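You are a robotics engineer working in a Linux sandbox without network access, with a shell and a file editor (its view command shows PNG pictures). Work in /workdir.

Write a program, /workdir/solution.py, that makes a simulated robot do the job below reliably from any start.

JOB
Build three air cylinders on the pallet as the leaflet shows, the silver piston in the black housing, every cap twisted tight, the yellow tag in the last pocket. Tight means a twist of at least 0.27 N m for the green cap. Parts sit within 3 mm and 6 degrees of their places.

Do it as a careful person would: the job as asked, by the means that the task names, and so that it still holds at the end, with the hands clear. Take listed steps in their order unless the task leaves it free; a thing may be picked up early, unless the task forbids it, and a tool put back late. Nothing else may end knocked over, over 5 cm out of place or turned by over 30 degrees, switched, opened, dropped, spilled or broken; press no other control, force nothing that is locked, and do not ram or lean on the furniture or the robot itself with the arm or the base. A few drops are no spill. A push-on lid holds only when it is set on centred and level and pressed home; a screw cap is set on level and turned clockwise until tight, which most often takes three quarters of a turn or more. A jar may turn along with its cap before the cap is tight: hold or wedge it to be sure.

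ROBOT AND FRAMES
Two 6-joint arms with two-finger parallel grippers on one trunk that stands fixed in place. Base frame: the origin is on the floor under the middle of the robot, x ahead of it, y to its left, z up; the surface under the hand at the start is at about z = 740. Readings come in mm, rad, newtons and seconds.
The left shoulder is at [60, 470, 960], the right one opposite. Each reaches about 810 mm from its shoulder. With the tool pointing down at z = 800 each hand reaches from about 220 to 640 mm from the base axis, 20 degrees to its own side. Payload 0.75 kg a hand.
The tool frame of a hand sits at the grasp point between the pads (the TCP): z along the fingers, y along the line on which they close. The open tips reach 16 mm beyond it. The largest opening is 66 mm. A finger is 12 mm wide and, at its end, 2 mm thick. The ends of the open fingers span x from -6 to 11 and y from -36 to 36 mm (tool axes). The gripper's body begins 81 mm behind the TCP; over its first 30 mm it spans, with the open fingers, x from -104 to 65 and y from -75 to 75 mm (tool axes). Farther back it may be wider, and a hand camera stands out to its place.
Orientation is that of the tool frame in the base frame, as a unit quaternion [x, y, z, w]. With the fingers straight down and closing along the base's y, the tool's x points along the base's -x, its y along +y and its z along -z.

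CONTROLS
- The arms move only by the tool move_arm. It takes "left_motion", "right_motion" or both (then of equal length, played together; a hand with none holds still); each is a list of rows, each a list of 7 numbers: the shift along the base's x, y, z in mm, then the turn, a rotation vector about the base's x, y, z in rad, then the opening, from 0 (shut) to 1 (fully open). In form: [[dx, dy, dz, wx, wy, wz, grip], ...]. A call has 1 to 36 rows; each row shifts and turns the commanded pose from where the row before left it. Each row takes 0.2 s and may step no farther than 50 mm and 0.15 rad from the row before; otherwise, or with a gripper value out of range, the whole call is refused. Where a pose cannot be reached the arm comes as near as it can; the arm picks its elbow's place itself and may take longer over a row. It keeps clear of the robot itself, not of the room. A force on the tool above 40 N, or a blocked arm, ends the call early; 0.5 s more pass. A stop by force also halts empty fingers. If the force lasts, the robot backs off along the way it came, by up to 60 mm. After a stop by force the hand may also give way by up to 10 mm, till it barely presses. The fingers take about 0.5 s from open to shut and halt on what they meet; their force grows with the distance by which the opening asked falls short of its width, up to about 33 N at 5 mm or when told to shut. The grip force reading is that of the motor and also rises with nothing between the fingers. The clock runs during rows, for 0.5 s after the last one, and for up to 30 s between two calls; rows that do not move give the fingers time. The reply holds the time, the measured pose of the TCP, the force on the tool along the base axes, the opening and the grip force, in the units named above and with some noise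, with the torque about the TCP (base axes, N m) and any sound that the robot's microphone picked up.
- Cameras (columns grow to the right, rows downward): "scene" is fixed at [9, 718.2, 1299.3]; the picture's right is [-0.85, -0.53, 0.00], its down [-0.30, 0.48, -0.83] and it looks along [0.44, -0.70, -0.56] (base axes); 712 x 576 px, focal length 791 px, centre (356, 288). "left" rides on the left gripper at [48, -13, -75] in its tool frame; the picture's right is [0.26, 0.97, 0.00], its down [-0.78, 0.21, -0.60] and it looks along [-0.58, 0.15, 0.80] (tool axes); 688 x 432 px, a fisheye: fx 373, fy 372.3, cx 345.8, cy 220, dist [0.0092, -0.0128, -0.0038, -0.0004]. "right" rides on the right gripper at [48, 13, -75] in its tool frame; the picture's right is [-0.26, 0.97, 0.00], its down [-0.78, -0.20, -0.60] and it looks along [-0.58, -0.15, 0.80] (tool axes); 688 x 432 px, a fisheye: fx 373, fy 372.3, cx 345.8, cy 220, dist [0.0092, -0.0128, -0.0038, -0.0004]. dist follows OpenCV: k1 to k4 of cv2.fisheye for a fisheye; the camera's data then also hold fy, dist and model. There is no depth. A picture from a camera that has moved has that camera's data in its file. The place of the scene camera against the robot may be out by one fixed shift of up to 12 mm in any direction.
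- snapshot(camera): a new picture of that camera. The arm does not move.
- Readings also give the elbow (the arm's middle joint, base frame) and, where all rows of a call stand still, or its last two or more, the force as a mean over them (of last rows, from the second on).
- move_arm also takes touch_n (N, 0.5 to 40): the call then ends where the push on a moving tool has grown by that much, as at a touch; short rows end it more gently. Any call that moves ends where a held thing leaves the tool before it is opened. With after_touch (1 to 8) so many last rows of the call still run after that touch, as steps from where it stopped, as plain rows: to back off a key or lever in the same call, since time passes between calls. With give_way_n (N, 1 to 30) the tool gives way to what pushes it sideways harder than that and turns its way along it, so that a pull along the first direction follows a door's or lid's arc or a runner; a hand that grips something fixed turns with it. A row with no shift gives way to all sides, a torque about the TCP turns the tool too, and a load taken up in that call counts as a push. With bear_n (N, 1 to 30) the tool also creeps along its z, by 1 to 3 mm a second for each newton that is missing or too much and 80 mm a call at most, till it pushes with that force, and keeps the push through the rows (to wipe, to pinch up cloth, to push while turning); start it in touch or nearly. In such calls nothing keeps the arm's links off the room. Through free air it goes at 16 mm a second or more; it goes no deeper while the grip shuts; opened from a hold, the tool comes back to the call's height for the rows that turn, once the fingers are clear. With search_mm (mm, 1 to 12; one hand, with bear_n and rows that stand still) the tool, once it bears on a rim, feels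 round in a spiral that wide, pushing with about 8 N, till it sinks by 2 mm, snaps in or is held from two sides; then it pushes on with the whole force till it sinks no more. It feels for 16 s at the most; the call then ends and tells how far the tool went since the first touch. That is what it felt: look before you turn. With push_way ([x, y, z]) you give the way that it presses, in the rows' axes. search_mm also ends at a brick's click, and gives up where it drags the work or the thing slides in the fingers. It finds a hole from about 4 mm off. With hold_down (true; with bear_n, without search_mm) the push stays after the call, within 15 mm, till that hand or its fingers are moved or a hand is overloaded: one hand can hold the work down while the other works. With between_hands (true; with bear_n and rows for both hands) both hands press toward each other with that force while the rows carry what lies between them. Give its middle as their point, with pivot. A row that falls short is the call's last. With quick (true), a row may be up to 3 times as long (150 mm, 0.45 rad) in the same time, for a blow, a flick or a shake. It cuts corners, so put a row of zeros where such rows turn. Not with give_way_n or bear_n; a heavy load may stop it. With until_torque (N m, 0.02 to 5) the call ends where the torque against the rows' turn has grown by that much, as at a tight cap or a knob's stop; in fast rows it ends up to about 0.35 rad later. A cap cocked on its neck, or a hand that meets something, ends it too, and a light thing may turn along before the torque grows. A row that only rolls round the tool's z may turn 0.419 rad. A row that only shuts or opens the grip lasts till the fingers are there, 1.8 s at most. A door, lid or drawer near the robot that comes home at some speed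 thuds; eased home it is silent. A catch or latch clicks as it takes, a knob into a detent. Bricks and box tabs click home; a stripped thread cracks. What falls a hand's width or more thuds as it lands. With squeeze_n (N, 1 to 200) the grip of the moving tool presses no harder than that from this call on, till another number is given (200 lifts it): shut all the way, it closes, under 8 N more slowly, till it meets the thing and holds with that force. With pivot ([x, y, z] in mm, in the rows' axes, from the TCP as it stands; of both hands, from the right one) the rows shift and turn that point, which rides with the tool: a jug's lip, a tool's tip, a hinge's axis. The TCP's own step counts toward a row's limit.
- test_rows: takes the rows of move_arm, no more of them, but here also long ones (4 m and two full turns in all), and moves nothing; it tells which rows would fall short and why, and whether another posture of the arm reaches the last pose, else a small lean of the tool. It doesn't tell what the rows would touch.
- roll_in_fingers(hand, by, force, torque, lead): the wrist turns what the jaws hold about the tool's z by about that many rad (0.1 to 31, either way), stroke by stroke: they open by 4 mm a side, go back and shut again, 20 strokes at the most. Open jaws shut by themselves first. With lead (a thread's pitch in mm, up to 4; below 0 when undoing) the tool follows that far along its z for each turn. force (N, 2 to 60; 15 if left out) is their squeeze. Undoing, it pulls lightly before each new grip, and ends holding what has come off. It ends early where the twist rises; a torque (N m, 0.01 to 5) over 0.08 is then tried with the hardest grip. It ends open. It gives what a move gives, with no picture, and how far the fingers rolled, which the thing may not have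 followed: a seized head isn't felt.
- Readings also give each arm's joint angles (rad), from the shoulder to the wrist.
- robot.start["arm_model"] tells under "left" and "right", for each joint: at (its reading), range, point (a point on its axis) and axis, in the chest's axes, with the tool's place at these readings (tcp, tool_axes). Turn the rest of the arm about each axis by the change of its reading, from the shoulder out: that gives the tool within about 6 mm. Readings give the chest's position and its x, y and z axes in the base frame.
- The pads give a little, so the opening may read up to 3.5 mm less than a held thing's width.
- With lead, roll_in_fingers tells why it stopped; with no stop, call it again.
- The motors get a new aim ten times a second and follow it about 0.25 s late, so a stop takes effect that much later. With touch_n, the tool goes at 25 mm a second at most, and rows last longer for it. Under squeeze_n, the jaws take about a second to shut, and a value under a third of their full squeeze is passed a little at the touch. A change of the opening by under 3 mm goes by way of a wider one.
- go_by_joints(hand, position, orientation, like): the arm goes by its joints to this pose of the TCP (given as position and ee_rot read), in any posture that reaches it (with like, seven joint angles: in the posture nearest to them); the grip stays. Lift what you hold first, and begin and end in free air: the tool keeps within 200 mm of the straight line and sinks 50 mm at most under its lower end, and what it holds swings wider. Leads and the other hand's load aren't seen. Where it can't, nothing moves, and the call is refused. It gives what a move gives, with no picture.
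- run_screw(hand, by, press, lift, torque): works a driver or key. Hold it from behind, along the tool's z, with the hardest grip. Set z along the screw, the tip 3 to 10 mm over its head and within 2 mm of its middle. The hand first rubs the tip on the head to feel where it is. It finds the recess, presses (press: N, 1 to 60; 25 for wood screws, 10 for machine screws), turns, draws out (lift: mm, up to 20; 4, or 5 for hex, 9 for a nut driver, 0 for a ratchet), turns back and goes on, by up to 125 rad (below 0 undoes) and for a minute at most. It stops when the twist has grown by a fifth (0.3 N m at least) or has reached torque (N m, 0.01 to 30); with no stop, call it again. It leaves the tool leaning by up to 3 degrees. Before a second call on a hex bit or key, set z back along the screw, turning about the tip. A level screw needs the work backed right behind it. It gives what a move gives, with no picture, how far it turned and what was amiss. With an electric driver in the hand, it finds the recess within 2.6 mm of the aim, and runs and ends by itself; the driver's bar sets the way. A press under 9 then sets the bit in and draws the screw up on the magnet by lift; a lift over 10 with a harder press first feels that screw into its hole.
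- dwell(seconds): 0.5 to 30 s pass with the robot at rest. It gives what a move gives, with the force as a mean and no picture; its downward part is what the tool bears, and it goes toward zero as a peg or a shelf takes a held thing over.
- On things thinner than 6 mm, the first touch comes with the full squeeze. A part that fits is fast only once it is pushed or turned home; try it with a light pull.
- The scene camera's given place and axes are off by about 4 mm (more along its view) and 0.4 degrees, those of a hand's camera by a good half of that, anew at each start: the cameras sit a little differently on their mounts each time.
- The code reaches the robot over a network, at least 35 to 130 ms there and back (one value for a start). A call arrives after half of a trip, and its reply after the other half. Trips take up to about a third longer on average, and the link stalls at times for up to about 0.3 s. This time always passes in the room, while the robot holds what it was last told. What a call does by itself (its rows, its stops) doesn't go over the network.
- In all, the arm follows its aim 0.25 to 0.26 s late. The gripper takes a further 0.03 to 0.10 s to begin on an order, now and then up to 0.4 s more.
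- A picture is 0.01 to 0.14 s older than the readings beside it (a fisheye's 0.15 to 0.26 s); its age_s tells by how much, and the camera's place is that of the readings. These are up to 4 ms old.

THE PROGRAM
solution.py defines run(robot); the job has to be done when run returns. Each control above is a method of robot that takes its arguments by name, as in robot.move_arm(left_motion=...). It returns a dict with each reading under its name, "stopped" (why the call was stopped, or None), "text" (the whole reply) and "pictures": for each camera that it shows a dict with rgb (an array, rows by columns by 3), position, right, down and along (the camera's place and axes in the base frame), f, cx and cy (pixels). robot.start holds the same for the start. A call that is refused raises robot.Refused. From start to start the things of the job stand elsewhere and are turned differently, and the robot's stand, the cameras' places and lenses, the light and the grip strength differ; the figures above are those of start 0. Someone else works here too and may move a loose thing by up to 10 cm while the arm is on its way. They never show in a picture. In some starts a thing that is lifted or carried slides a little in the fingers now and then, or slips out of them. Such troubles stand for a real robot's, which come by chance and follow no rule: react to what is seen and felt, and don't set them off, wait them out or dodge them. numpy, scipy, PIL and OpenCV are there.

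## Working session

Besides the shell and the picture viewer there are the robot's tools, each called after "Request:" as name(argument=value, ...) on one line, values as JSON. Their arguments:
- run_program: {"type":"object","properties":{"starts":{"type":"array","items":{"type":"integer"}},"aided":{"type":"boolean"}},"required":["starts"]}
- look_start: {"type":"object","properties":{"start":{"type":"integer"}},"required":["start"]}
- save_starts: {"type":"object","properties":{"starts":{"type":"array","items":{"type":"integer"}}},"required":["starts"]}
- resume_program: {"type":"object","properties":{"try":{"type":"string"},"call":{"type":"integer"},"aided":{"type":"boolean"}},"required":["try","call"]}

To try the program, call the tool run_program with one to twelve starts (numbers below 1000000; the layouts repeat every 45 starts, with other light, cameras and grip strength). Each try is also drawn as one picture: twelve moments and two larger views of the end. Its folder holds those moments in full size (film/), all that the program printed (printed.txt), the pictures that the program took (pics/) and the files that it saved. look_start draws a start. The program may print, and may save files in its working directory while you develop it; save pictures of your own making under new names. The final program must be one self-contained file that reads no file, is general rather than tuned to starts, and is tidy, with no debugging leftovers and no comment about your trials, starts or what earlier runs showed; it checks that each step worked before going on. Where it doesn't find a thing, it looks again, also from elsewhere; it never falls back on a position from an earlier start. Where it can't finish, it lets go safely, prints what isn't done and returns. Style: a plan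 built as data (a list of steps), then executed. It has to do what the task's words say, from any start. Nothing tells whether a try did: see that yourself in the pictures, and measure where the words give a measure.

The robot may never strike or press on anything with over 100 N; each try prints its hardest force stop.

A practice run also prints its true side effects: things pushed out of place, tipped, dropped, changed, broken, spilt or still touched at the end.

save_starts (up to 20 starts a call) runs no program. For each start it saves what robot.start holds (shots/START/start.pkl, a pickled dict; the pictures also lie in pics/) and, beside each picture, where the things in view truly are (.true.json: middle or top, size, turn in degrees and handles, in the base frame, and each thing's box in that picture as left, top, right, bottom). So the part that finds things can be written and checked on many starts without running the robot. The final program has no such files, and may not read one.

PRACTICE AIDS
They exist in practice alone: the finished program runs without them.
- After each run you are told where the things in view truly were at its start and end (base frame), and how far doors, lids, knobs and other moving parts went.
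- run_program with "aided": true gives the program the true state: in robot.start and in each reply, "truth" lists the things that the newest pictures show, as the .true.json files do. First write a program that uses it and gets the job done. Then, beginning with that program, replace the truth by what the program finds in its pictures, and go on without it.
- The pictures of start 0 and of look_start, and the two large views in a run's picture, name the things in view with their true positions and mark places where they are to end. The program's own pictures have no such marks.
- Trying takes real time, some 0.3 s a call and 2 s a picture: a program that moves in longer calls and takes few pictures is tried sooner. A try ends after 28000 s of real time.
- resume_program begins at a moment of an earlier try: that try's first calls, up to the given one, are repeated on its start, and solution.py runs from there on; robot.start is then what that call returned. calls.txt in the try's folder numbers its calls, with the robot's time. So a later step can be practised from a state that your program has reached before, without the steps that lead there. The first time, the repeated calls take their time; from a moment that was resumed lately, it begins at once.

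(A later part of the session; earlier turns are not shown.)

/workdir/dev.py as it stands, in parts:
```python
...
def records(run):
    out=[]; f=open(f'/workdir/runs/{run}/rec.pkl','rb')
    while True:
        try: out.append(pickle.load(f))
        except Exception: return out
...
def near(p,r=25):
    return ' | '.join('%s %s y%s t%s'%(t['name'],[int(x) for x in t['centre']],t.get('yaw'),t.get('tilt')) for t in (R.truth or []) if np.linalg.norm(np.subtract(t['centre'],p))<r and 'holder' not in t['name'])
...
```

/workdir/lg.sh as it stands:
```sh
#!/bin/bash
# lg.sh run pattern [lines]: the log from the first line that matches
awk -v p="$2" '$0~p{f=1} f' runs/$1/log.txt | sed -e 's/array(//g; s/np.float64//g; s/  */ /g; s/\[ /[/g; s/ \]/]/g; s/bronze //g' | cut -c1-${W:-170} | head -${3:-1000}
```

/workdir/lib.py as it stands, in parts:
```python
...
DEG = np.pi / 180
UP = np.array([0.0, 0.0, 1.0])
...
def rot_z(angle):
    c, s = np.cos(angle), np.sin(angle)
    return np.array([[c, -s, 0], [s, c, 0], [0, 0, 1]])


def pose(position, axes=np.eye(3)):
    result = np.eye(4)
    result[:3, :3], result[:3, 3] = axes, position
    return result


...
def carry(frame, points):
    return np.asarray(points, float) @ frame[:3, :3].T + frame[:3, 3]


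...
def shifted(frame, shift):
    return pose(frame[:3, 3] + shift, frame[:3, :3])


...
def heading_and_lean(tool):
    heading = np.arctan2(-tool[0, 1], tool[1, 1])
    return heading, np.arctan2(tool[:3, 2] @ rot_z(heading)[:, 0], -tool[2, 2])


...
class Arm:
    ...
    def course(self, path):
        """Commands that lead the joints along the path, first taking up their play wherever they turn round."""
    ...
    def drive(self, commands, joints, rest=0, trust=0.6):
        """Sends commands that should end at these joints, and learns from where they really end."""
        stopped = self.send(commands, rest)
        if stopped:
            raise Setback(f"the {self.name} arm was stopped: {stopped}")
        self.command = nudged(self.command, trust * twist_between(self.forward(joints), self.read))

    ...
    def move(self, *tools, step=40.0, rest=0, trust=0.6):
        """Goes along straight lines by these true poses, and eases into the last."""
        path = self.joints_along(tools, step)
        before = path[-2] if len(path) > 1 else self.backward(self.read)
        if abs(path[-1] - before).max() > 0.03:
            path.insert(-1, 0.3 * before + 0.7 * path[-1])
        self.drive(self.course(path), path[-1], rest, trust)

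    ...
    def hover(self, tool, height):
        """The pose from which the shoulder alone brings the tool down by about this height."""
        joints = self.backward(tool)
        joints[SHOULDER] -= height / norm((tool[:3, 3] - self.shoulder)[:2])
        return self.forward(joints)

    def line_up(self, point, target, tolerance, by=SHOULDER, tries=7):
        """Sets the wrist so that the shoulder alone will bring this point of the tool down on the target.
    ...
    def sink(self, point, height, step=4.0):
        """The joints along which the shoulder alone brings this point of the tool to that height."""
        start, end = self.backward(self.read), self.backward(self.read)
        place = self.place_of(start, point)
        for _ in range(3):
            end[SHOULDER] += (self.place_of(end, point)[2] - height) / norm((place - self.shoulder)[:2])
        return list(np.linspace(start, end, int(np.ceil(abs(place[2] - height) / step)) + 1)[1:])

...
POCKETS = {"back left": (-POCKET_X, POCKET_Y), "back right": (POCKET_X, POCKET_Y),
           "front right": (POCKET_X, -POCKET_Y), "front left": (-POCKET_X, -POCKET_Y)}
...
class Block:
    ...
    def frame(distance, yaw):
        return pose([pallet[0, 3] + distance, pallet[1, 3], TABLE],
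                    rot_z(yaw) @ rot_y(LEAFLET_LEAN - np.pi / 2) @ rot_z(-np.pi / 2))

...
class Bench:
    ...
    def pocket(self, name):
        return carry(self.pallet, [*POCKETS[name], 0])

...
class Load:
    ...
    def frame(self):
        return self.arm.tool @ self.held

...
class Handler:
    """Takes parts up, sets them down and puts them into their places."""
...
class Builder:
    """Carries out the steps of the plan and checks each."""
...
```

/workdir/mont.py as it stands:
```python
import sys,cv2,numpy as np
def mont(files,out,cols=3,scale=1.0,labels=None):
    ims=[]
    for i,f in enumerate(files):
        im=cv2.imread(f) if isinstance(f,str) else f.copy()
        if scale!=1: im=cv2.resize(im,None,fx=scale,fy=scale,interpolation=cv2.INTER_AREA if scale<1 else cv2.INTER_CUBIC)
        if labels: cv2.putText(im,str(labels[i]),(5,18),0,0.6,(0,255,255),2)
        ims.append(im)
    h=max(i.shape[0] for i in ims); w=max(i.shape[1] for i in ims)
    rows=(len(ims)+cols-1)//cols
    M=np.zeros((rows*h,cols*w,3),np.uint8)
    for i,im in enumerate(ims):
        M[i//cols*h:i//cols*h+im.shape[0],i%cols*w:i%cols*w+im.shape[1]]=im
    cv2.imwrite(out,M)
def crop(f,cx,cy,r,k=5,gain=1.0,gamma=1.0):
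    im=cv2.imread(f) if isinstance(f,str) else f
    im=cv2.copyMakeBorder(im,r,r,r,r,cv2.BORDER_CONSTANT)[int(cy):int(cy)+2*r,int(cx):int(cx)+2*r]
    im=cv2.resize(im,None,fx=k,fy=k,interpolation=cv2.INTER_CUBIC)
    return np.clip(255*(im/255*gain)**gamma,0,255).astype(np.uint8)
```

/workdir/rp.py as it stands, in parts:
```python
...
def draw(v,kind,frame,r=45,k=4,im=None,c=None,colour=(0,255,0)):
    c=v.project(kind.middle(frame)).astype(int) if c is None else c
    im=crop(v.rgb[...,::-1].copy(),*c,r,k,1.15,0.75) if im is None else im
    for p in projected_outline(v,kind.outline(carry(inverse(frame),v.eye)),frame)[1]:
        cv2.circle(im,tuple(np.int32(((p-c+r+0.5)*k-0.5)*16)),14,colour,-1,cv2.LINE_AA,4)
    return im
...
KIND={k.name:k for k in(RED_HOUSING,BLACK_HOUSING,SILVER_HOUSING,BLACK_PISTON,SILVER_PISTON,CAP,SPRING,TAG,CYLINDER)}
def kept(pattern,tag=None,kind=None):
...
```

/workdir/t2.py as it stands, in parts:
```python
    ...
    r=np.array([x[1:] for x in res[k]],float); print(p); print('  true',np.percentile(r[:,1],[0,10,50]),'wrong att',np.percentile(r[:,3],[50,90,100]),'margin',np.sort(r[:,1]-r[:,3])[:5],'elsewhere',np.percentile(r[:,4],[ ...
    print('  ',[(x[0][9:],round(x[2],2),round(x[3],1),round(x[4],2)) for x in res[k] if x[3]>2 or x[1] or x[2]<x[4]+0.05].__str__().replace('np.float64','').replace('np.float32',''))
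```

```bash
cd /workdir; cat > t.py <<'EOF'
from rp import *
V=[v for v in kept('036_start4',('cap',)) if 540<v.n<600]
mont([v.rgb[...,::-1] for v in V[-3:-1]]+[V[0].rgb[...,::-1]],'v/a.png',2,labels=[v.n for v in V[-3:-1]]+[V[0].n])
R=dev.records('036_start4')
for n in range(578,594):
    name,k,r=R[n]
    if 'left_position' in r: print(n,name,r['left_position'],r['left_grip_width'],r['left_force'],r['left_moment'],r['right_position'],r['right_force'],r['right_moment'],r['left_joint angles'][-1])
EOF
python t.py
```

```text
579 move_arm [340.6, 51.3, 949.2] 38.3 [0.4, -0.1, 0.8] [-0.21, -0.1, 0.01] [358.6, 34.8, 923.1] [0.1, 1.2, -1.2] [0.0, 0.05, 0.02] 1.023
580 move_arm [341.2, 50.6, 948.1] 38.3 [-0.3, 0.6, 0.6] [-0.14, -0.07, 0.02] [359.3, 34.2, 922.4] [-0.1, 0.1, -1.1] [0.03, -0.01, 0.02] 1.023
581 move_arm [341.2, 50.6, 948.0] 38.3 [2.7, -2.8, 1.5] [-0.02, -0.08, 0.0] [359.0, 34.3, 922.4] [-0.6, 0.1, -1.6] [-0.1, -0.01, 0.0] 0.958
582 move_arm [341.0, 50.7, 948.0] 38.3 [-0.3, 0.6, 1.9] [-0.04, -0.07, 0.02] [358.9, 34.4, 922.4] [1.5, 0.5, -0.1] [-0.17, -0.03, -0.02] 0.888
583 move_arm [340.8, 50.8, 947.9] 38.3 [-0.2, 1.2, 0.4] [-0.04, -0.07, 0.04] [358.7, 34.5, 922.5] [0.6, 0.1, -1.7] [-0.17, -0.09, 0.01] 0.82
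584 move_arm [340.7, 50.9, 947.8] 38.3 [-4.2, 5.0, -1.1] [-0.09, -0.13, -0.01] [358.5, 34.6, 922.5] [0.0, 1.2, -0.7] [-0.14, -0.07, 0.02] 0.754
585 move_arm [340.7, 50.6, 947.9] 38.3 [1.1, -0.7, 2.0] [0.23, 0.07, 0.0] [358.5, 34.7, 922.6] [0.5, -1.2, -0.2] [-0.13, -0.1, 0.02] 0.677
586 move_arm [340.2, 50.7, 947.9] 38.3 [-7.0, 8.9, 0.6] [-0.12, -0.21, 0.04] [358.4, 34.7, 922.7] [0.4, -0.2, -1.3] [-0.15, -0.02, -0.03] 0.613
587 move_arm [340.3, 50.1, 947.6] 38.3 [-0.8, 1.3, 0.7] [-0.03, -0.03, 0.03] [358.9, 34.5, 922.8] [0.1, -0.2, -0.9] [-0.14, -0.03, -0.01] 0.541
588 move_arm [339.9, 50.2, 948.0] 38.3 [-6.3, 8.8, 0.4] [-0.16, -0.16, 0.0] [358.4, 34.7, 922.8] [0.1, -0.2, -1.0] [-0.13, -0.02, -0.02] 0.469
589 move_arm [339.5, 50.3, 948.1] 38.3 [-3.1, 5.8, 0.2] [-0.12, -0.02, 0.05] [358.4, 34.8, 922.9] [0.1, 1.2, -0.4] [-0.11, -0.03, -0.02] 0.407
590 move_arm [339.7, 50.0, 948.2] 38.3 [-2.9, 3.3, -0.1] [-0.06, -0.01, 0.15] [358.4, 34.8, 922.9] [1.2, -0.4, -1.0] [-0.13, -0.06, -0.09] 0.347
591 move_arm [340.0, 50.0, 948.3] 38.4 [-4.2, 6.5, 0.2] [-0.15, -0.09, 0.62] [358.8, 34.8, 923.2] [-1.0, 0.1, -0.2] [0.02, -0.07, -0.43] 0.325
592 move_arm [339.9, 50.3, 948.5] 38.4 [-0.1, -0.5, -0.8] [-0.19, -0.19, 0.19] [358.3, 34.9, 923.2] [-0.2, 1.3, -0.1] [-0.09, -0.02, -0.17] 0.337
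593 move_arm [340.1, 50.4, 948.7] 52.6 [-0.2, 0.5, -3.2] [-0.21, -0.04, -0.01] [358.2, 35.0, 923.2] [0.5, -0.6, -0.6] [-0.08, 0.03, -0.07] 0.333
```

View /workdir/v/a.png

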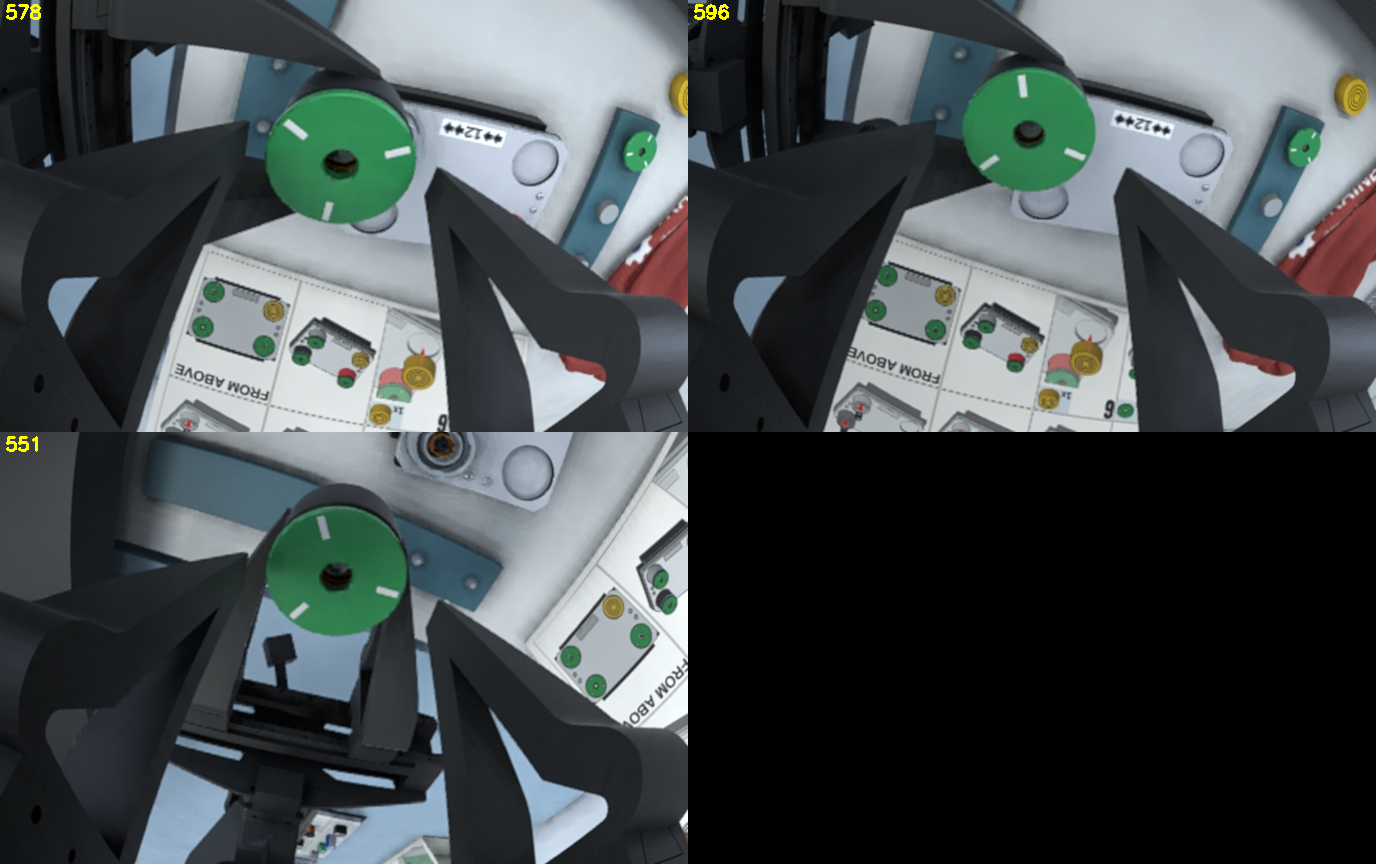

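```bash
cd /workdir; for s in 9 7 1 8 13; do echo "-- $s"; grep -B1 "is not to be seen" runs/036_start$s/log.txt | grep "^  pocket" | sed -e 's/array(//g; s/np.float64//g; s/  */ /g' | cut -c1-150; done; cat > t.py <<'EOF'
from rp import *
ims=[];labs=[]
for s in (9,7,1,8,13):
    run='036_start%d'%s
    ns=[int(l.split()[0]) for l in open(f'runs/{run}/log.txt') if 'SETBACK' in l and 'pocket is not' in l]
    for v in kept(run,('pocket',)):
        if v.n in ns:
            kind=KIND[v.k['filled'][v.k['pocket']][0]]; fr=pose(carry(v.k['pallet'],[*POCKETS[v.k['pocket']],-4]))
            im=v.rgb.copy(); im[~v.free]=im[~v.free]*0.6+[0,0,60]; v.rgb=im
            ims.append(draw(v,kind,fr,r=80,k=2)); labs.append('%d %d'%(s,v.n))
mont(ims,'v/a.png',5,labels=labs)
EOF
python t.py
```

```text
-- 9
 pocket None 0.29 25 111 [ 5.55 -1.1 0.21] [507.07 20.32 265.9 ]
 pocket None 0.35 34 116 [ 1.13 -3.24 -0.22] [511.54 17.74 265.9 ]
 pocket None 0.31 19 102 [ 6.7 -2.41 -0.09] [510.47 17.08 265.9 ]
 pocket (43, 48) 0.22 43 170 [ 3.48 2.04 -0.02] [502.91 17.84 260.38]
 pocket None 0.04 2 29 [0.03 0.36 0.26] [502.83 17.79 260.5 ]
 pocket (42, 47) 0.20 51 171 [3.93 2.87 0.02] [502.89 17.69 260.61]
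 pocket (43, 48) 0.23 46 173 [ 3.66 2.97 -0.05] [503.1 17.63 260.75]
-- 7
 pocket None 0.28 26 92 [ 8.79 -6.23 -1.11] [434.44 4.79 266.86]
 pocket None 0.12 19 63 [2.59 0.01 0.02] [437.43 8.2 263.87]
 pocket (30, 33) 0.05 14 62 [-0.73 0.18 0.07] [436.1 13.68 266.55]
 pocket (36, 36) 0.11 19 47 [ 0.93 -0.13 0.04] [434.49 8.37 266.95]
-- 1
 pocket None 0.14 28 108 [ 3.2 -2.15 -0.44] [416.26 -99.2 270.93]
-- 8
 pocket (32, 51) 0.13 17 118 [ 0.24 -0.41 -0. ] [457.09 116.79 268.85]
-- 13
 pocket None 0.10 14 49 [-0.25 3.58 -0.03] [457.72 -60.65 269.62]
 pocket None 0.10 16 42 [-0.75 4.27 -0.38] [459.94 -60.55 269.62]
```

View /workdir/v/a.png

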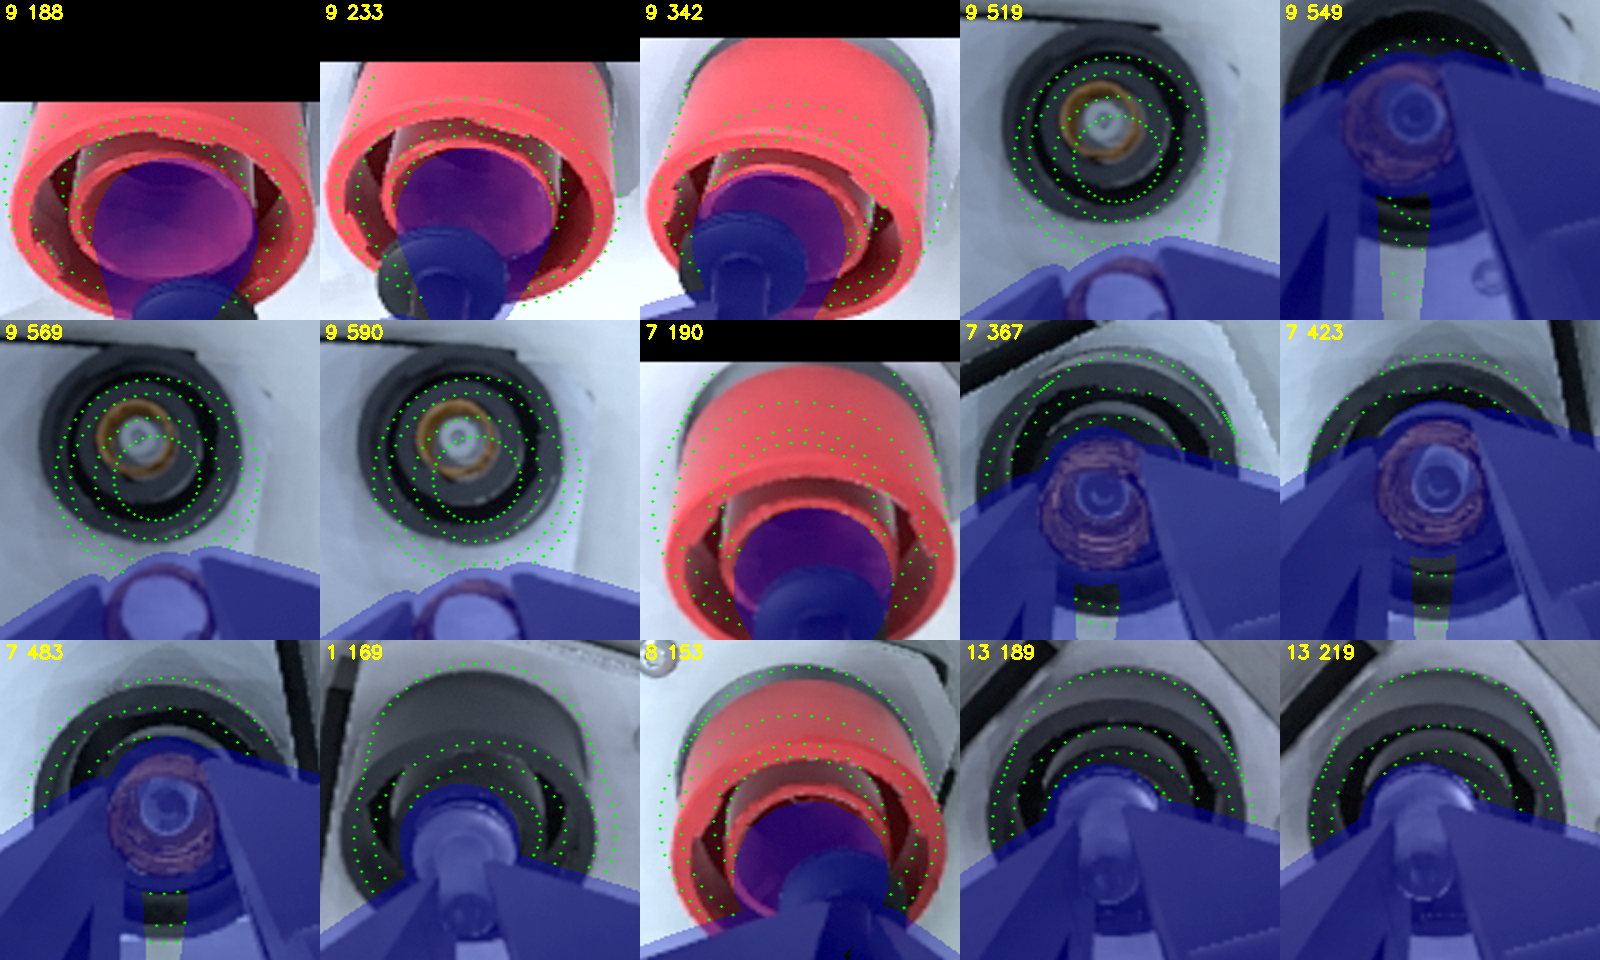

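```bash
cd /workdir; W=150 ./lg.sh 036_start9 "fit the black piston .back left" 62
```

```text
===== fit the black piston (back left pocket) call 110 sim 196 real 525
110 plan black piston 7.6 right [45. 10. 120. 10.] [348. 3. 740.]
 sight black piston 0.70 ([514.15, -172.22, 764.5]), [-1.62, -0.81, 0.]), 0) black piston [515, -168, 764] y-118.0 t0
 refine 28 35 [0.19 0.05 0.02 0. -0.01 0.] [514.34 -172.17 764.52]
 refine 23 37 [0.39 1.23 0.04 0.01 0. 0.] [514.73 -170.94 764.56]
117 pick error [-0.91 -0.2 0.01] opening 17.7
118 shut 6.4 [7.4 -0.03 30.23]
 held black piston 0.45 20 20 [0.29 -0.16 -0.07 0.03 0.06 -0.] [7.69 -0.19 30.16]
123 set down [0.91 0.38 -0.11] tilt 1 [2.1 1.5 5.4]
128 plan black piston 1.7 left [-15. 20. -45. 20.] None
 sight black piston 0.73 ([349.62, 1.38, 750.5]), [1.62, -1.62, 0.]), 0) black piston [349, 5, 750] y-44.0 t0
 refine 31 39 [0.06 0.26 0.02 -0.01 -0.01 0.] [349.68 1.63 750.52]
 refine 30 40 [-0.46 -0.06 0.03 0. -0.01 0.] [349.23 1.57 750.55]
136 pick error [0.41 0.15 -0.83] opening 19.3
137 shut 6.3 [10.68 -0.08 28.74]
 pocket None 0.60 121 138 [0. -1.3 -0.1] [503.12 22.49 265.9]
 held black piston 0.42 18 23 [0.19 0.07 -0.09 -0.07 -0.15 0.02] [10.88 -0. 28.65]
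 lined True [0.11 0.2 -0.]
 sunk [0.75 0.94 1.11] [-5.1 4.5 5.5]
144 pushed black piston depth 9.0 [3.58 -0.49 0.8] [-8.1 6.8 11.7] tips 10.9 lean 20
 pocket None 0.42 73 105 [1.81 -1.94 -0.34] [503.12 22.49 265.9]
 held black piston 0.34 13 26 [2.19 -1.82 0.23 0.22 -0.26 -0.09] [13.07 -1.82 28.88]
 lined True [0.29 0.16 -0.]
 sunk [1.14 -0.38 0.58] [-8.8 7.8 4.3]
151 pushed black piston depth 9.0 [3.98 -2.13 -0.35] [5.8 -5.1 11.4] tips 10.8 lean 19
 pocket None 0.48 70 115 [0.46 0.12 -0.89] [504.93 20.55 265.9]
 held black piston 0.30 12 35 [4.57 -1.68 -1.56 -0.25 0.32 0.1] [17.64 -3.5 27.31]
 lined True [-0.16 -0.32 0.]
 sunk [2.15 -0.2 2.59] [-9.8 7.1 8.6]
158 pushed black piston depth 9.0 [6.51 -2.77 2.76] [-0.6 1. 11.7] tips 14.1 lean 20
 pocket None 0.46 60 123 [2.14 -0.23 0.91] [504.93 20.55 265.9]
 held black piston 0.09 5 33 [-0.61 -0.29 1.24 -0.58 0. 0.23] [17.03 -3.8 28.56]
 lined False [-0.99 0.5 0.]
 sunk [0.6 0.37 0.34] [-7.7 5.5 5.9]
170 pushed black piston depth 9.0 [4.43 -1.68 -0.1] [-5.2 4.4 9.9] tips 12.1 lean 20
 pocket None 0.49 69 121 [-0.94 0.72 0.52] [507.07 20.32 265.9]
 held black piston 0.17 15 35 [5.21 -1.87 -1.72 -0.76 0.25 0.29] [22.24 -5.67 26.84]
 lined True [-0.57 0.12 0.]
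 sunk [-0.05 -0.03 0.61] [-7.4 5.4 5.8]
179 pushed black piston depth 9.0 [3.12 -0.85 0.27] [-4.4 4. 11.] tips 12.6 lean 20
 pocket None 0.47 62 122 [0.17 0.3 0.8] [507.07 20.32 265.9]
 held black piston 0.12 15 39 [3.49 -0.98 -1.33 0.31 0.5 -0.12] [25.73 -6.65 25.52]
 lined True [-0.28 0.31 0.]
 sunk [1.09 0.24 -0.19] [5.4 -5.3 7.7]
187 pushed black piston depth 9.0 [4.98 -0.91 0.05] [-5.9 5.1 9.9] tips 12.6 lean 20
 pocket None 0.29 25 111 [5.55 -1.1 0.21] [507.07 20.32 265.9]
188 SETBACK the back left pocket is not to be seen
 held black piston 0.08 6 39 [-0.52 0.34 0.16 0.2 0.36 -0.07] [25.21 -6.32 25.68]
192 set down [0.6 -1.24 -2.2] tilt 1 [-0.4 -0.3 4.1]
197 plan black piston 1.2 left [-0. 20. -45. 20.] None
 sight black piston 0.52 ([361. , 7.88, 750.5]), [13. , 4.88, 0.]), 0) black piston [362, 11, 750] y-33.0 t0
 refine 33 41 [1.58 -0.09 0.03 0. -0.01 -0.] [362.57 7.78 750.53]
 refine 29 39 [0.18 0.34 0.06 0. -0.01 0.] [362.76 8.12 750.58]
204 pick error [0.97 -0.24 0.77] opening 19.9
205 shut 6.2 [11.91 0.05 30.03]
 pocket None 0.64 138 155 [-1.73 0.74 -0.4] [507.07 20.32 265.9]
 held black piston 0.51 24 25 [0.44 0.03 -0.2 0.11 -0.14 -0.04] [12.35 0.08 29.83]
 lined True [-0.44 -0.09 -0.]
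 sunk [0.43 -0.15 1.81] [-5.5 5.3 6.2]
213 pushed black piston depth 9.0 [4.13 -3.01 1.76] [0.5 -0.9 11.2] tips 13.4 lean 20
 pocket None 0.51 76 119 [-1.43 0.43 -0.47] [507.07 20.32 265.9]
 held black piston 0.21 15 33 [5.71 0.06 -0.32 -0.01 0.09 0.01] [18.06 0.14 29.51]
```

```bash
cd /workdir; cat > st.py <<'EOF'
"""insertion statistics"""
import sys,glob,re
for f in sorted(glob.glob(f'/workdir/runs/{sys.argv[1]}*/log.txt')):
    out=[]; cur=None
    for l in open(f):
        if l.startswith('====='):
            m=re.match(r'===== (\w+) the (.*) \(',l); cur=[''.join(w[0] for w in m.group(2).split()),0,0,'']; out.append(cur)
        elif cur is None: continue
        elif l.startswith('  sunk'): cur[1]+=1
        elif ' plan ' in l and cur[3]=='': cur[3]=l.split('[')[0].split()[-1][0]+'/'+l.split('[')[1].split(']')[0].split()[-1].rstrip('.')
        elif 'SETBACK' in l or 'RETRY' in l: cur[2]+=1
    print(f.split('/')[-2][4:],' '.join('%s%d%s%s'%(c[0],c[1],'!'*c[2],'('+c[3]+')' if c[1]>1 else '') for c in out))
EOF
python st.py 036
```

```text
start0 rh1 bh1 sh4(l/20) bp1 sp1 bp0!!!!!
start1 rh1 bh1 sh1 bp1 sp2!(l/50) bp1 s1 s1 s2(r/0) gc1 c1 gc1 c1!!! gc1 c1 yt1
start11 rh1 bh1 sh1 bp2(r/30) sp1 bp1 s1 s1 s1 gc1 c1!! gc1 c1 gc1 c1 yt1
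start13 rh2(r/20) bh1 sh1 bp6(r/20) sp4!!(r/0) bp8!(r/0) s1 s2(r/0) s1 gc1 c1 gc1 c1 gc1 c1! yt1
start2 rh1 bh1 sh1 bp1 sp1 bp1 s1 s4(r/30) s1 gc1 c1 gc1 c1 gc1 c1! yt1
start3 rh1 bh1 sh1 bp2(r/20) sp1 bp1 s1 s1 s1 gc1 c1 gc1 c1 gc1 c1 yt1
start4 rh1 bh1 sh1 bp1 sp1! bp1 s1 s1 s1 gc1 c1! gc1 c2(l/0) gc1 c1 yt1
start5 rh1 bh1 sh1 bp1 sp1 bp1 s1 s1 s1 gc1 c1!!!!!!! gc1 c1!! gc1 c1 yt1
start6 rh1 bh1 sh1 bp1 sp1 bp1 s1 s1 s1 gc1 c1 gc1 c1 gc1 c4(l/10) yt1
start7 rh1 bh1 sh1 bp4!(l/-10) sp1 bp1 s1 s19!!!!!(r/20)
start8 rh1 bh1 sh2(l/0) bp6!(l/0) sp1 bp1! s1 s1 s1 gc1 c1 gc1 c1! gc1 c1 yt1
start9 rh1 bh1 sh1 bp20!!!!(r/10) sp2(r/30) bp1 s1 s2!!!!!(r/20)
```

```bash
cd /workdir; cat > t.py <<'EOF'
import glob,re,numpy as np
rows={}
num=lambda s:[float(x) for x in re.findall(r'-?\d+\.?\d*',s)]
for f in sorted(glob.glob('runs/036*/log.txt')):
    first=True
    for l in open(f):
        if ' shut ' in l: first=True
        if l.startswith('  pocket'): pk=l
        if l.startswith('  sunk'): s=num(l)
        if ' pushed ' in l:
            k=l.split('pushed ')[1].split(' depth')[0]; p=num(l.split('depth')[1])
            if first: rows.setdefault(k,[]).append((s[2],p[3],p[-1],'None' not in pk,f[14:-8]))
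            first=False
for k,r in rows.items():
    print(k); print('  '+'; '.join('%.1f>%.1f l%d%s%s'%(a,b,c,'' if d else 'n',' #'+e if b>-3 else '') for a,b,c,d,e in sorted(r)))
EOF
python t.py
```

```text
red housing
  -4.6>-4.6 l0; -4.6>-4.6 l10; -3.6>-3.6 l10; -3.1>-4.5 l10; -3.0>-4.9 l-10; -3.0>-4.9 l0; -2.7>-5.0 l10; -2.2>-5.3 l0; -1.6>-4.8 l29n; -1.5>-2.1 l19n #13; -1.4>-5.3 l0; -0.9>-4.1 l19
black housing
  -5.0>-5.0 l10; -4.4>-4.4 l1; -4.0>-4.0 l-10; -3.9>-3.9 l10; -3.4>-5.0 l10; -2.8>-5.1 l-10; -2.8>-4.7 l10; -2.5>-3.3 l0n; -1.9>-5.3 l-21; -1.6>-5.3 l1; -1.2>-5.0 l11; -0.1>-3.6 l20
silver housing
  -4.7>-4.7 l0; -4.5>-4.5 l-11; -4.0>-4.0 l19; -3.2>-4.6 l0; -3.0>-3.9 l10; -2.3>-6.1 l1n; -2.2>-4.5 l-20; -1.6>-5.0 l0; -1.6>-5.0 l20; -1.5>-2.2 l20n #0; -1.2>-5.4 l30n; -0.3>-1.5 l0 #8
black piston
  -5.8>-8.4 l10n; -5.1>-9.1 l0n; -4.6>-8.6 l10n; -3.9>-7.4 l0n; -3.8>-8.9 l11n; -3.8>-8.1 l-10; -3.6>-7.7 l0; -3.2>-7.7 l-10; -3.0>-6.1 l30; -2.8>-9.4 l0n; -2.8>-8.4 l20n; -2.8>-8.4 l11n; -2.5>-9.4 l0n; -2.4>-9.7 l0n; -2.0>-9.4 l0; -2.0>-6.9 l20; -1.6>-8.9 l19n; -1.1>-6.1 l10n; -0.9>-1.4 l1n #8; -0.8>-9.2 l40n; -0.3>-0.8 l20n #3; -0.2>-8.9 l0; 0.2>0.1 l20n #13; 0.3>0.1 l10n #7; 0.6>0.2 l0n #13; 0.9>0.7 l30n #11; 1.0>0.9 l20n #9; 1.1>0.8 l20n #9; 1.5>1.4 l20n #9; 1.8>1.8 l20n #9
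silver piston
  -6.3>-6.5 l10; -6.1>-8.7 l0n; -5.6>-7.0 l10n; -5.5>-10.7 l30; -4.7>-9.4 l20; -4.5>-9.0 l0n; -2.9>-9.6 l0n; -1.3>-7.5 l-10n; -0.9>-5.9 l11; -0.2>-0.8 l0n #13; 0.1>-8.3 l10; 0.4>0.0 l0n #13; 0.6>-10.0 l29; 0.6>0.3 l30n #9; 1.1>-0.1 l10n #1
spring
  -7.1>-7.6 l29n; -6.7>-6.4 l20n; -5.4>-8.9 l19n; -5.3>-9.1 l41n; -4.7>-9.0 l19n; -4.7>-7.7 l30; -4.4>-7.8 l-2n; -4.0>-7.4 l-21n; -3.9>-5.6 l30n; -3.6>-8.5 l-13n; -3.5>-8.7 l29n; -3.4>-6.4 l29; -3.3>-10.9 l-2n; -3.2>-10.7 l20n; -2.4>-7.6 l-2n; -2.3>-7.9 l-12; -2.2>-7.3 l-2; -2.2>-8.0 l11n; -2.0>-8.9 l29; -1.9>-7.7 l-11n; -1.6>-3.8 l10n; -1.3>-9.3 l19; -1.2>-4.7 l19; -1.1>-8.1 l10n; -0.9>-1.8 l-1 #1; -0.9>-6.7 l9n; -0.7>-7.9 l-21; -0.5>-0.5 l-21 #9; -0.5>-7.1 l20; -0.5>-0.7 l-2n #13; -0.2>-0.8 l-11n #7; -0.0>-0.2 l-12n #7; 0.3>-0.4 l-11n #7; 0.4>-0.5 l-11n #7; 0.8>-6.2 l19n; 1.1>0.9 l31n #2
cylinder
  -4.2>-4.2 l11n; -4.1>-4.1 l10n; -3.8>-3.8 l10n; -3.8>-3.8 l1; -3.6>-3.6 l0; -3.5>-3.5 l-1; -3.4>-4.2 l10n; -3.3>-3.9 l-1; -3.0>-4.0 l0; -2.8>-3.8 l0; -2.6>-3.9 l10; -2.5>-4.2 l-11n; -2.5>-4.2 l0; -2.4>-2.6 l21n #2; -2.0>-3.4 l0; -1.9>-5.2 l1n; -1.7>-4.3 l10n; -1.6>-4.9 l1n; -1.6>-2.5 l1n #8; -1.5>-4.2 l0n; -1.1>-3.8 l10; -0.8>-4.0 l18; -0.8>-1.6 l0n #4; -0.8>-3.5 l19n; -0.7>-3.8 l10n; -0.7>-3.9 l30; 3.1>2.9 l10 #6
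yellow tag
  -4.0>-4.0 l-9n; -3.3>-5.7 l0n; -3.0>-4.9 l0; -2.5>-5.2 l-9; -1.8>-4.8 l10; -1.7>-4.5 l19; -1.4>-4.8 l1; -1.1>-3.6 l-19; -0.9>-4.3 l30n
```

```bash
cd /workdir; for x in "13 black.piston..back" "13 silver.piston" "7 black.piston..back" "8 black.piston..back" "3 black.piston..back" "11 black.piston..back" "1 silver.piston"; do set -- $x; echo "--- $x"; W=130 ./lg.sh 036_start$1 "fit.the.$2" 200 | grep -m1 -B9 -A5 " pushed " | grep -v "sight\|refine\|=====" ; done
```

```text
--- 13 black.piston..back
109 pick error [-1.02 -0.2 -0.32] opening 22.5
110 shut 6.2 [11.35 -0.03 29.28]
 pocket None 0.59 121 142 [-0.32 0.09 -0.21] [455.09 -62.81 269.62]
 held black piston 0.44 20 23 [-0.27 -0.1 0.1 0.21 -0.14 -0.08] [11.08 -0.13 29.38]
 lined True [-0.13 0.01 0.]
 sunk [1.07 1.11 0.2] [0.9 0.5 4.6]
120 pushed black piston depth 9.0 [3.15 4.23 0.07] [-2.4 -2.5 8.4] tips 10.9 lean 20
 pocket None 0.44 75 111 [0.48 1.29 0.2] [455.09 -62.81 269.62]
 held black piston 0.41 18 23 [0.16 0.07 -0.41 0.1 0.12 -0.04] [11.24 -0.06 28.97]
 lined True [0.08 0.17 0.]
 sunk [1.06 1.22 0.28] [-2.3 -3.8 6.6]
128 pushed black piston depth 9.0 [4.37 4.98 1.02] [-4.7 -4.2 11.2] tips 11.5 lean 20
--- 13 silver.piston
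170 pick error [0.57 0.62 0.15] opening 19.8
171 shut 6.5 [4.14 0. 30.66]
 pocket None 0.52 120 158 [-1.68 -0.85 -0.26] [457.72 -60.65 269.62]
 held silver piston 0.16 16 19 [-1.52 -0.05 -0.02 0.04 -0.03 0.] [2.62 -0.05 30.64]
 lined True [0.14 -0.22 0.]
 sunk [1.08 -0.67 -0.24] [-8.9 -7. 4.5]
177 pushed silver piston depth 9.0 [2.92 0.73 -0.78] [-0.8 -0.6 9.1] tips 11.2 lean -0
 pocket None 0.10 28 68 [-0.24 -0.32 -0.52] [457.72 -60.65 269.62]
 held silver piston 0.11 11 14 [-0.96 -0.8 -0.52 0.03 0.06 -0.] [1.65 -0.85 30.12]
 lined True [-0.17 -0.21 0.]
 sunk [0.46 0.66 0.2] [-9.4 -8. 5.5]
188 pushed silver piston depth 9.0 [3.03 1.62 -0.57] [-4.9 -4.3 10.3] tips 10.9 lean -0
--- 7 black.piston..back
165 pick error [-0.59 -0.03 0.15] opening 21.0
166 shut 6.4 [6.76 -0.04 30.61]
 pocket None 0.60 120 135 [1.06 -1.75 -0.93] [433.38 6.54 266.86]
 held black piston 0.35 15 20 [-0.15 0.29 0.01 -0.05 0.05 0.01] [6.61 0.24 30.62]
 lined True [0.18 0.36 0.]
 sunk [1.48 -0.48 0.31] [-7.1 7.6 5.9]
172 pushed black piston depth 9.0 [3.52 -2.59 0.15] [-2.2 2.8 11.7] tips 11.5 lean 10
 pocket None 0.42 69 101 [0.57 -0.58 -0.01] [434.44 4.79 266.86]
 held black piston 0.27 9 23 [3.97 -1.83 -1.57 0.03 0.03 -0.01] [10.59 -1.58 29.06]
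 lined True [-0.53 -0.04 0.]
 sunk [0.49 -0.09 0.21] [4.4 -2.7 7.3]
180 pushed black piston depth 9.0 [3.08 -2.19 -0.2] [2.6 -2.2 13.] tips 10.4 lean 10
--- 8 black.piston..back
110 pick error [1.16 0.89 3.88] opening 18.5
112 pick error [-0.31 0.03 -0.04]
113 shut 6.5 [3.52 -0.1 30.33]
 pocket None 0.62 130 146 [-0.28 -0.42 -0.53] [455.61 116.66 269.24]
 held black piston 0.35 7 15 [-1.85 0.07 0.02 0.05 0.03 -0.] [1.67 -0.04 30.35]
 lined True [-0.05 -0.19 0.]
 sunk [0.04 0.04 -0.91] [-6.2 3.5 6.6]
119 pushed black piston depth 9.0 [3.1 -2. -1.4] [0.3 0.1 11.8] tips 10.2 lean 1
 pocket (39, 48) 0.32 49 82 [-0.29 -0.71 -0.25] [456.41 117. 268.99]
 held black piston 0.23 9 16 [2.47 -2.1 -2.58 0.03 0.02 -0.] [4.14 -2.14 27.76]
 lined True [-0.18 -0.06 0.]
 sunk [0.59 -0.68 0.24] [0.7 -1.2 7.9]
125 pushed black piston depth 9.0 [3.2 -2.19 -0.25] [-1.7 1.2 15.] tips 8.9 lean 1
--- 3 black.piston..back
105 pick error [0.88 1.43 0.96] opening 22.3
106 shut 6.6 [11.89 0.05 30.44]
 pocket None 0.54 113 128 [0.35 1.33 -0.05] [421.31 -46.2 274.52]
 held black piston 0.47 17 24 [0. -0.3 -0.02 0.2 0. -0.07] [11.89 -0.24 30.42]
 lined False [-0.19 -0.39 -0.]
 sunk [0.96 -0.7 -0.27] [3. 4.4 6.3]
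119 pushed black piston depth 9.0 [2.92 1.41 -0.76] [-1.6 -1.6 9.6] tips 11.3 lean 20
 pocket None 0.42 74 105 [1.52 2.07 0.4] [421.31 -46.2 274.52]
 held black piston 0.43 20 24 [0.51 -0.16 -1.51 -0.1 0.03 0.04] [12.4 -0.41 28.91]
 lined True [-0.07 0.27 0.]
 sunk [-0.61 -1.25 -3.57] [2.2 3.2 1.6]
130 pushed black piston depth 9.0 [-0.84 -3.31 -12.77] [-9.7 -10.8 0.4] tips -1.9 lean 20
--- 11 black.piston..back
105 pick error [0.15 0.35 -0.46] opening 22.4
106 shut 6.8 [13.62 -0.02 28.24]
 pocket None 0.61 134 149 [1.48 0.45 -0.42] [428.25 11.67 270.21]
 held black piston 0.54 26 27 [0.33 -0.28 -0.25 0.42 -0.18 -0.25] [13.95 -0.3 28.]
 lined True [-0.03 0.03 0.]
 sunk [0.93 1.31 0.95] [-7.1 -9. 5.8]
113 pushed black piston depth 9.0 [3.51 3.43 0.65] [-9.6 -12.4 10.6] tips 11.2 lean 30
 pocket None 0.48 79 115 [1.92 1.22 -0.86] [428.25 11.67 270.21]
 held black piston 0.42 25 27 [-0.1 -0.1 1.34 -0.13 0.92 0.09] [13.85 -0.4 29.33]
 lined True [-0.31 -0.45 0.]
 sunk [-1.62 -1.51 -8.15] [-10.9 -14.4 1.9]
121 pushed black piston depth 9.0 [-1.25 -1.19 -7.95] [-0.5 0.2 0.1] tips 3.7 lean 31
--- 1 silver.piston
158 pick error [0.41 -0.59 0.91] opening 17.1
159 shut 6.3 [7.86 -0.01 31.3]
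 pocket None 0.40 101 150 [-0.66 0.27 -0.97] [416.26 -99.2 270.93]
 held silver piston 0.27 37 59 [-0.41 -0.46 0.08 -0.45 0.06 0.08] [7.46 -0.47 31.39]
 lined True [-0.2 0.15 0.]
 sunk [0.45 0.95 1.1] [-3.5 -2.7 7.7]
168 pushed silver piston depth 9.0 [4.31 1.68 -0.11] [-3.9 -3.1 13.9] tips 12.1 lean 10
 pocket None 0.14 28 108 [3.2 -2.15 -0.44] [416.26 -99.2 270.93]
169 SETBACK the back right pocket is not to be seen
 held silver piston 0.29 37 56 [-1.54 0.15 0.26 0.4 -0.05 -0.07] [5.92 -0.32 31.65]
173 set down [0.55 2.78 1.48] tilt 1 [-0.8 -0.5 7.6]
178 plan silver piston 0.3 right [-0. 0. -0. 0.] None
```

```bash
cd /workdir; cat > exp37.py <<'EOF'


# ---- experiment: let go over the mouth, with an offset
RNG=np.random.default_rng()
_push=Handler.push_in
def push_in(self,tool,mouth):
    load,arm,kind,foot=self.load,self.load.arm,self.load.part.kind,self.load.held[:3,3]
    if not kind.drop: return _push(self,tool,mouth)
    size=RNG.choice([1.5,2.5,3.5]); a=RNG.uniform(0,2*np.pi); off=size*rot_z(a)[:,0]
    tool,mouth=shifted(tool,off),mouth+off
    arm.move(arm.hover(tool,8),step=10)
    arm.line_up(foot,mouth+0.8*UP,0.4)
    path=arm.sink(foot,mouth[2]-4,step=3)
    arm.drive(arm.course(path),path[-1],trust=0)
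    dev.log('OFFSET',kind.name,size,'%.0f'%(a/DEG),load.frame[:3,3]-mouth,'lean %.0f'%(heading_and_lean(tool)[1]/DEG))
    return True
Handler.push_in=push_in
_put=Builder.put_in
def put_in(self,kind,pocket,put):
    try: _put(self,kind,pocket,put)
    except Setback as e:
        if not kind.drop or 'does not sit' not in str(e): raise
        self.bench.loose.pop(); self.bench.wanted.remove(kind); self.bench.filled[pocket].append(kind); dev.log('UNSEEN')
    if kind.drop: dev.log('RESULT',pocket,dev.near(self.bench.pocket(pocket)+10*UP,45))
Builder.put_in=put_in
PLAN=PLAN[:9]
TRIES=2
_co=Builder.carry_out
def carry_out(self,step):
    if step.kind.drop and not self.bench.filled[step.pocket]: return True
    _co(self,step); return True
Builder.carry_out=carry_out
EOF
W=170 ./lg.sh 036_start0 "fit the black piston .front right" 40; cat > t.py <<'EOF'
from rp import *
V=[v for v in kept('036_start0',('sight',)) if v.n>150]
ims=[draw(v,KIND[v.k['kind']],v.k['frame'],r=100,k=2) for v in V]
mont(ims,'v/a.png',4,labels=[v.n for v in V])
EOF
python t.py
```

```text
===== fit the black piston (front right pocket) call 175 sim 298 real 710
175 plan black piston 16.1 right [75. 50. 180. -40.] [402. 30. 740.]
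 sight black piston 0.39 ([389.47, -127.41, 746.69]), [0. , -4.06, 0.]), 108) black piston [398, -125, 744] y-157.0 t124
loose 
 black piston [393.81 -118.95 750.5] tilt 0 0.37
199 plan black piston 4.6 left [-60. 30. 45. 30.] None
 sight black piston 0.59 ([401.12, -119.76, 746.69]), [7.31, -0.81, -3.81]), 108) black piston [398, -125, 744] y-157.0 t124
 refine 19 38 [0.25 -0.37 -0. 0. 0. -0.01] [401.36 -120.13 746.69]
201 plan black piston 14.7 right [149.99 40. 180. -40.] [402. 30. 740.]
 sight black piston 0.48 ([398.93, -129.88, 746.69]), [-2.44, -9.75, 0.]), 108) black piston [398, -125, 744] y-157.0 t124
 refine 25 47 [0.29 0.14 -0.02 -0. -0. -1.23] [399.01 -129.8 746.68]
204 plan black piston 13.8 right [-76.24 -40. 120. 50.] [267. 75. 740.]
 sight black piston 0.55 ([392.51, -128.99, 746.69]), [-6.5 , 0.81, 0.02]), 108) black piston [398, -125, 744] y-157.0 t124
 refine 30 49 [-0.9 0.51 -0.01 -0. -0. 5.07] [392.49 -128.44 746.68]
 refine 11 39 [-0.7 -0.1 -0. 0. 0. 1.1] [391.98 -128.52 746.68]
209 SETBACK the black piston is no longer under the hand
209 plan black piston 17.3 right [-83.8 -40. 120. 50.] [267. 75. 740.]
 sight black piston 0.55 ([391.98, -130.14, 746.69]), [0. , -1.62, 0.01]), 108) black piston [398, -125, 744] y-157.0 t124
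 refine 22 50 [-0.27 -0.49 -0.01 0. -0. 2.42] [392.13 -130.62 746.68]
 refine 12 40 [-0.4 -0.78 -0.01 -0. -0. 3.82] [392.4 -131.35 746.68]
213 SETBACK the black piston is no longer under the hand
213 plan black piston 18.1 right [96.28 50. 180. -40.] [402. 30. 740.]
 sight black piston 0.51 ([392.4 , -139.47, 746.69]), [0. , -8.12, 0.02]), 108) black piston [398, -125, 744] y-157.0 t124
 refine 17 43 [0.52 -0.53 -0.02 0. 0. -0.39] [392.86 -140.01 746.68]
 refine 10 42 [-0.3 -0.23 -0.01 -0. -0. 1.82] [392.87 -140.23 746.66]
217 SETBACK the black piston is no longer under the hand
217 plan black piston 21.5 right [91.44 50. 180. -40.] [402. 30. 740.]
 sight black piston 0.44 ([391.25, -133.73, 746.69]), [-1.62, 6.5 , 0.03]), 108) black piston [398, -125, 744] y-157.0 t124
 refine 23 42 [-0.03 -0.16 -0. -0. -0. 0.14] [391.24 -133.9 746.69]
 refine 14 42 [0.11 0.66 0.05 -0.01 0. -1.47] [391.1 -133.23 746.74]
221 SETBACK the black piston is no longer under the hand
221 plan black piston 23.1 right [-91.33 -40. 120. 50.] [267. 75. 740.]
 sight black piston 0.52 ([391.91, -130.79, 746.69]), [0.81, 2.44, -0.05]), 108) black piston [398, -125, 744] y-157.0 t124
 refine 27 47 [-0.71 1.39 0.01 0.01 -0. 2.53] [391.65 -129.39 746.7]
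 refine 13 39 [-0.03 -0.95 -0.02 0. -0. 2.47] [392.05 -130.32 746.68]
225 SETBACK the black piston is no longer under the hand
GAVE UP call 226 sim 430 real 923
```

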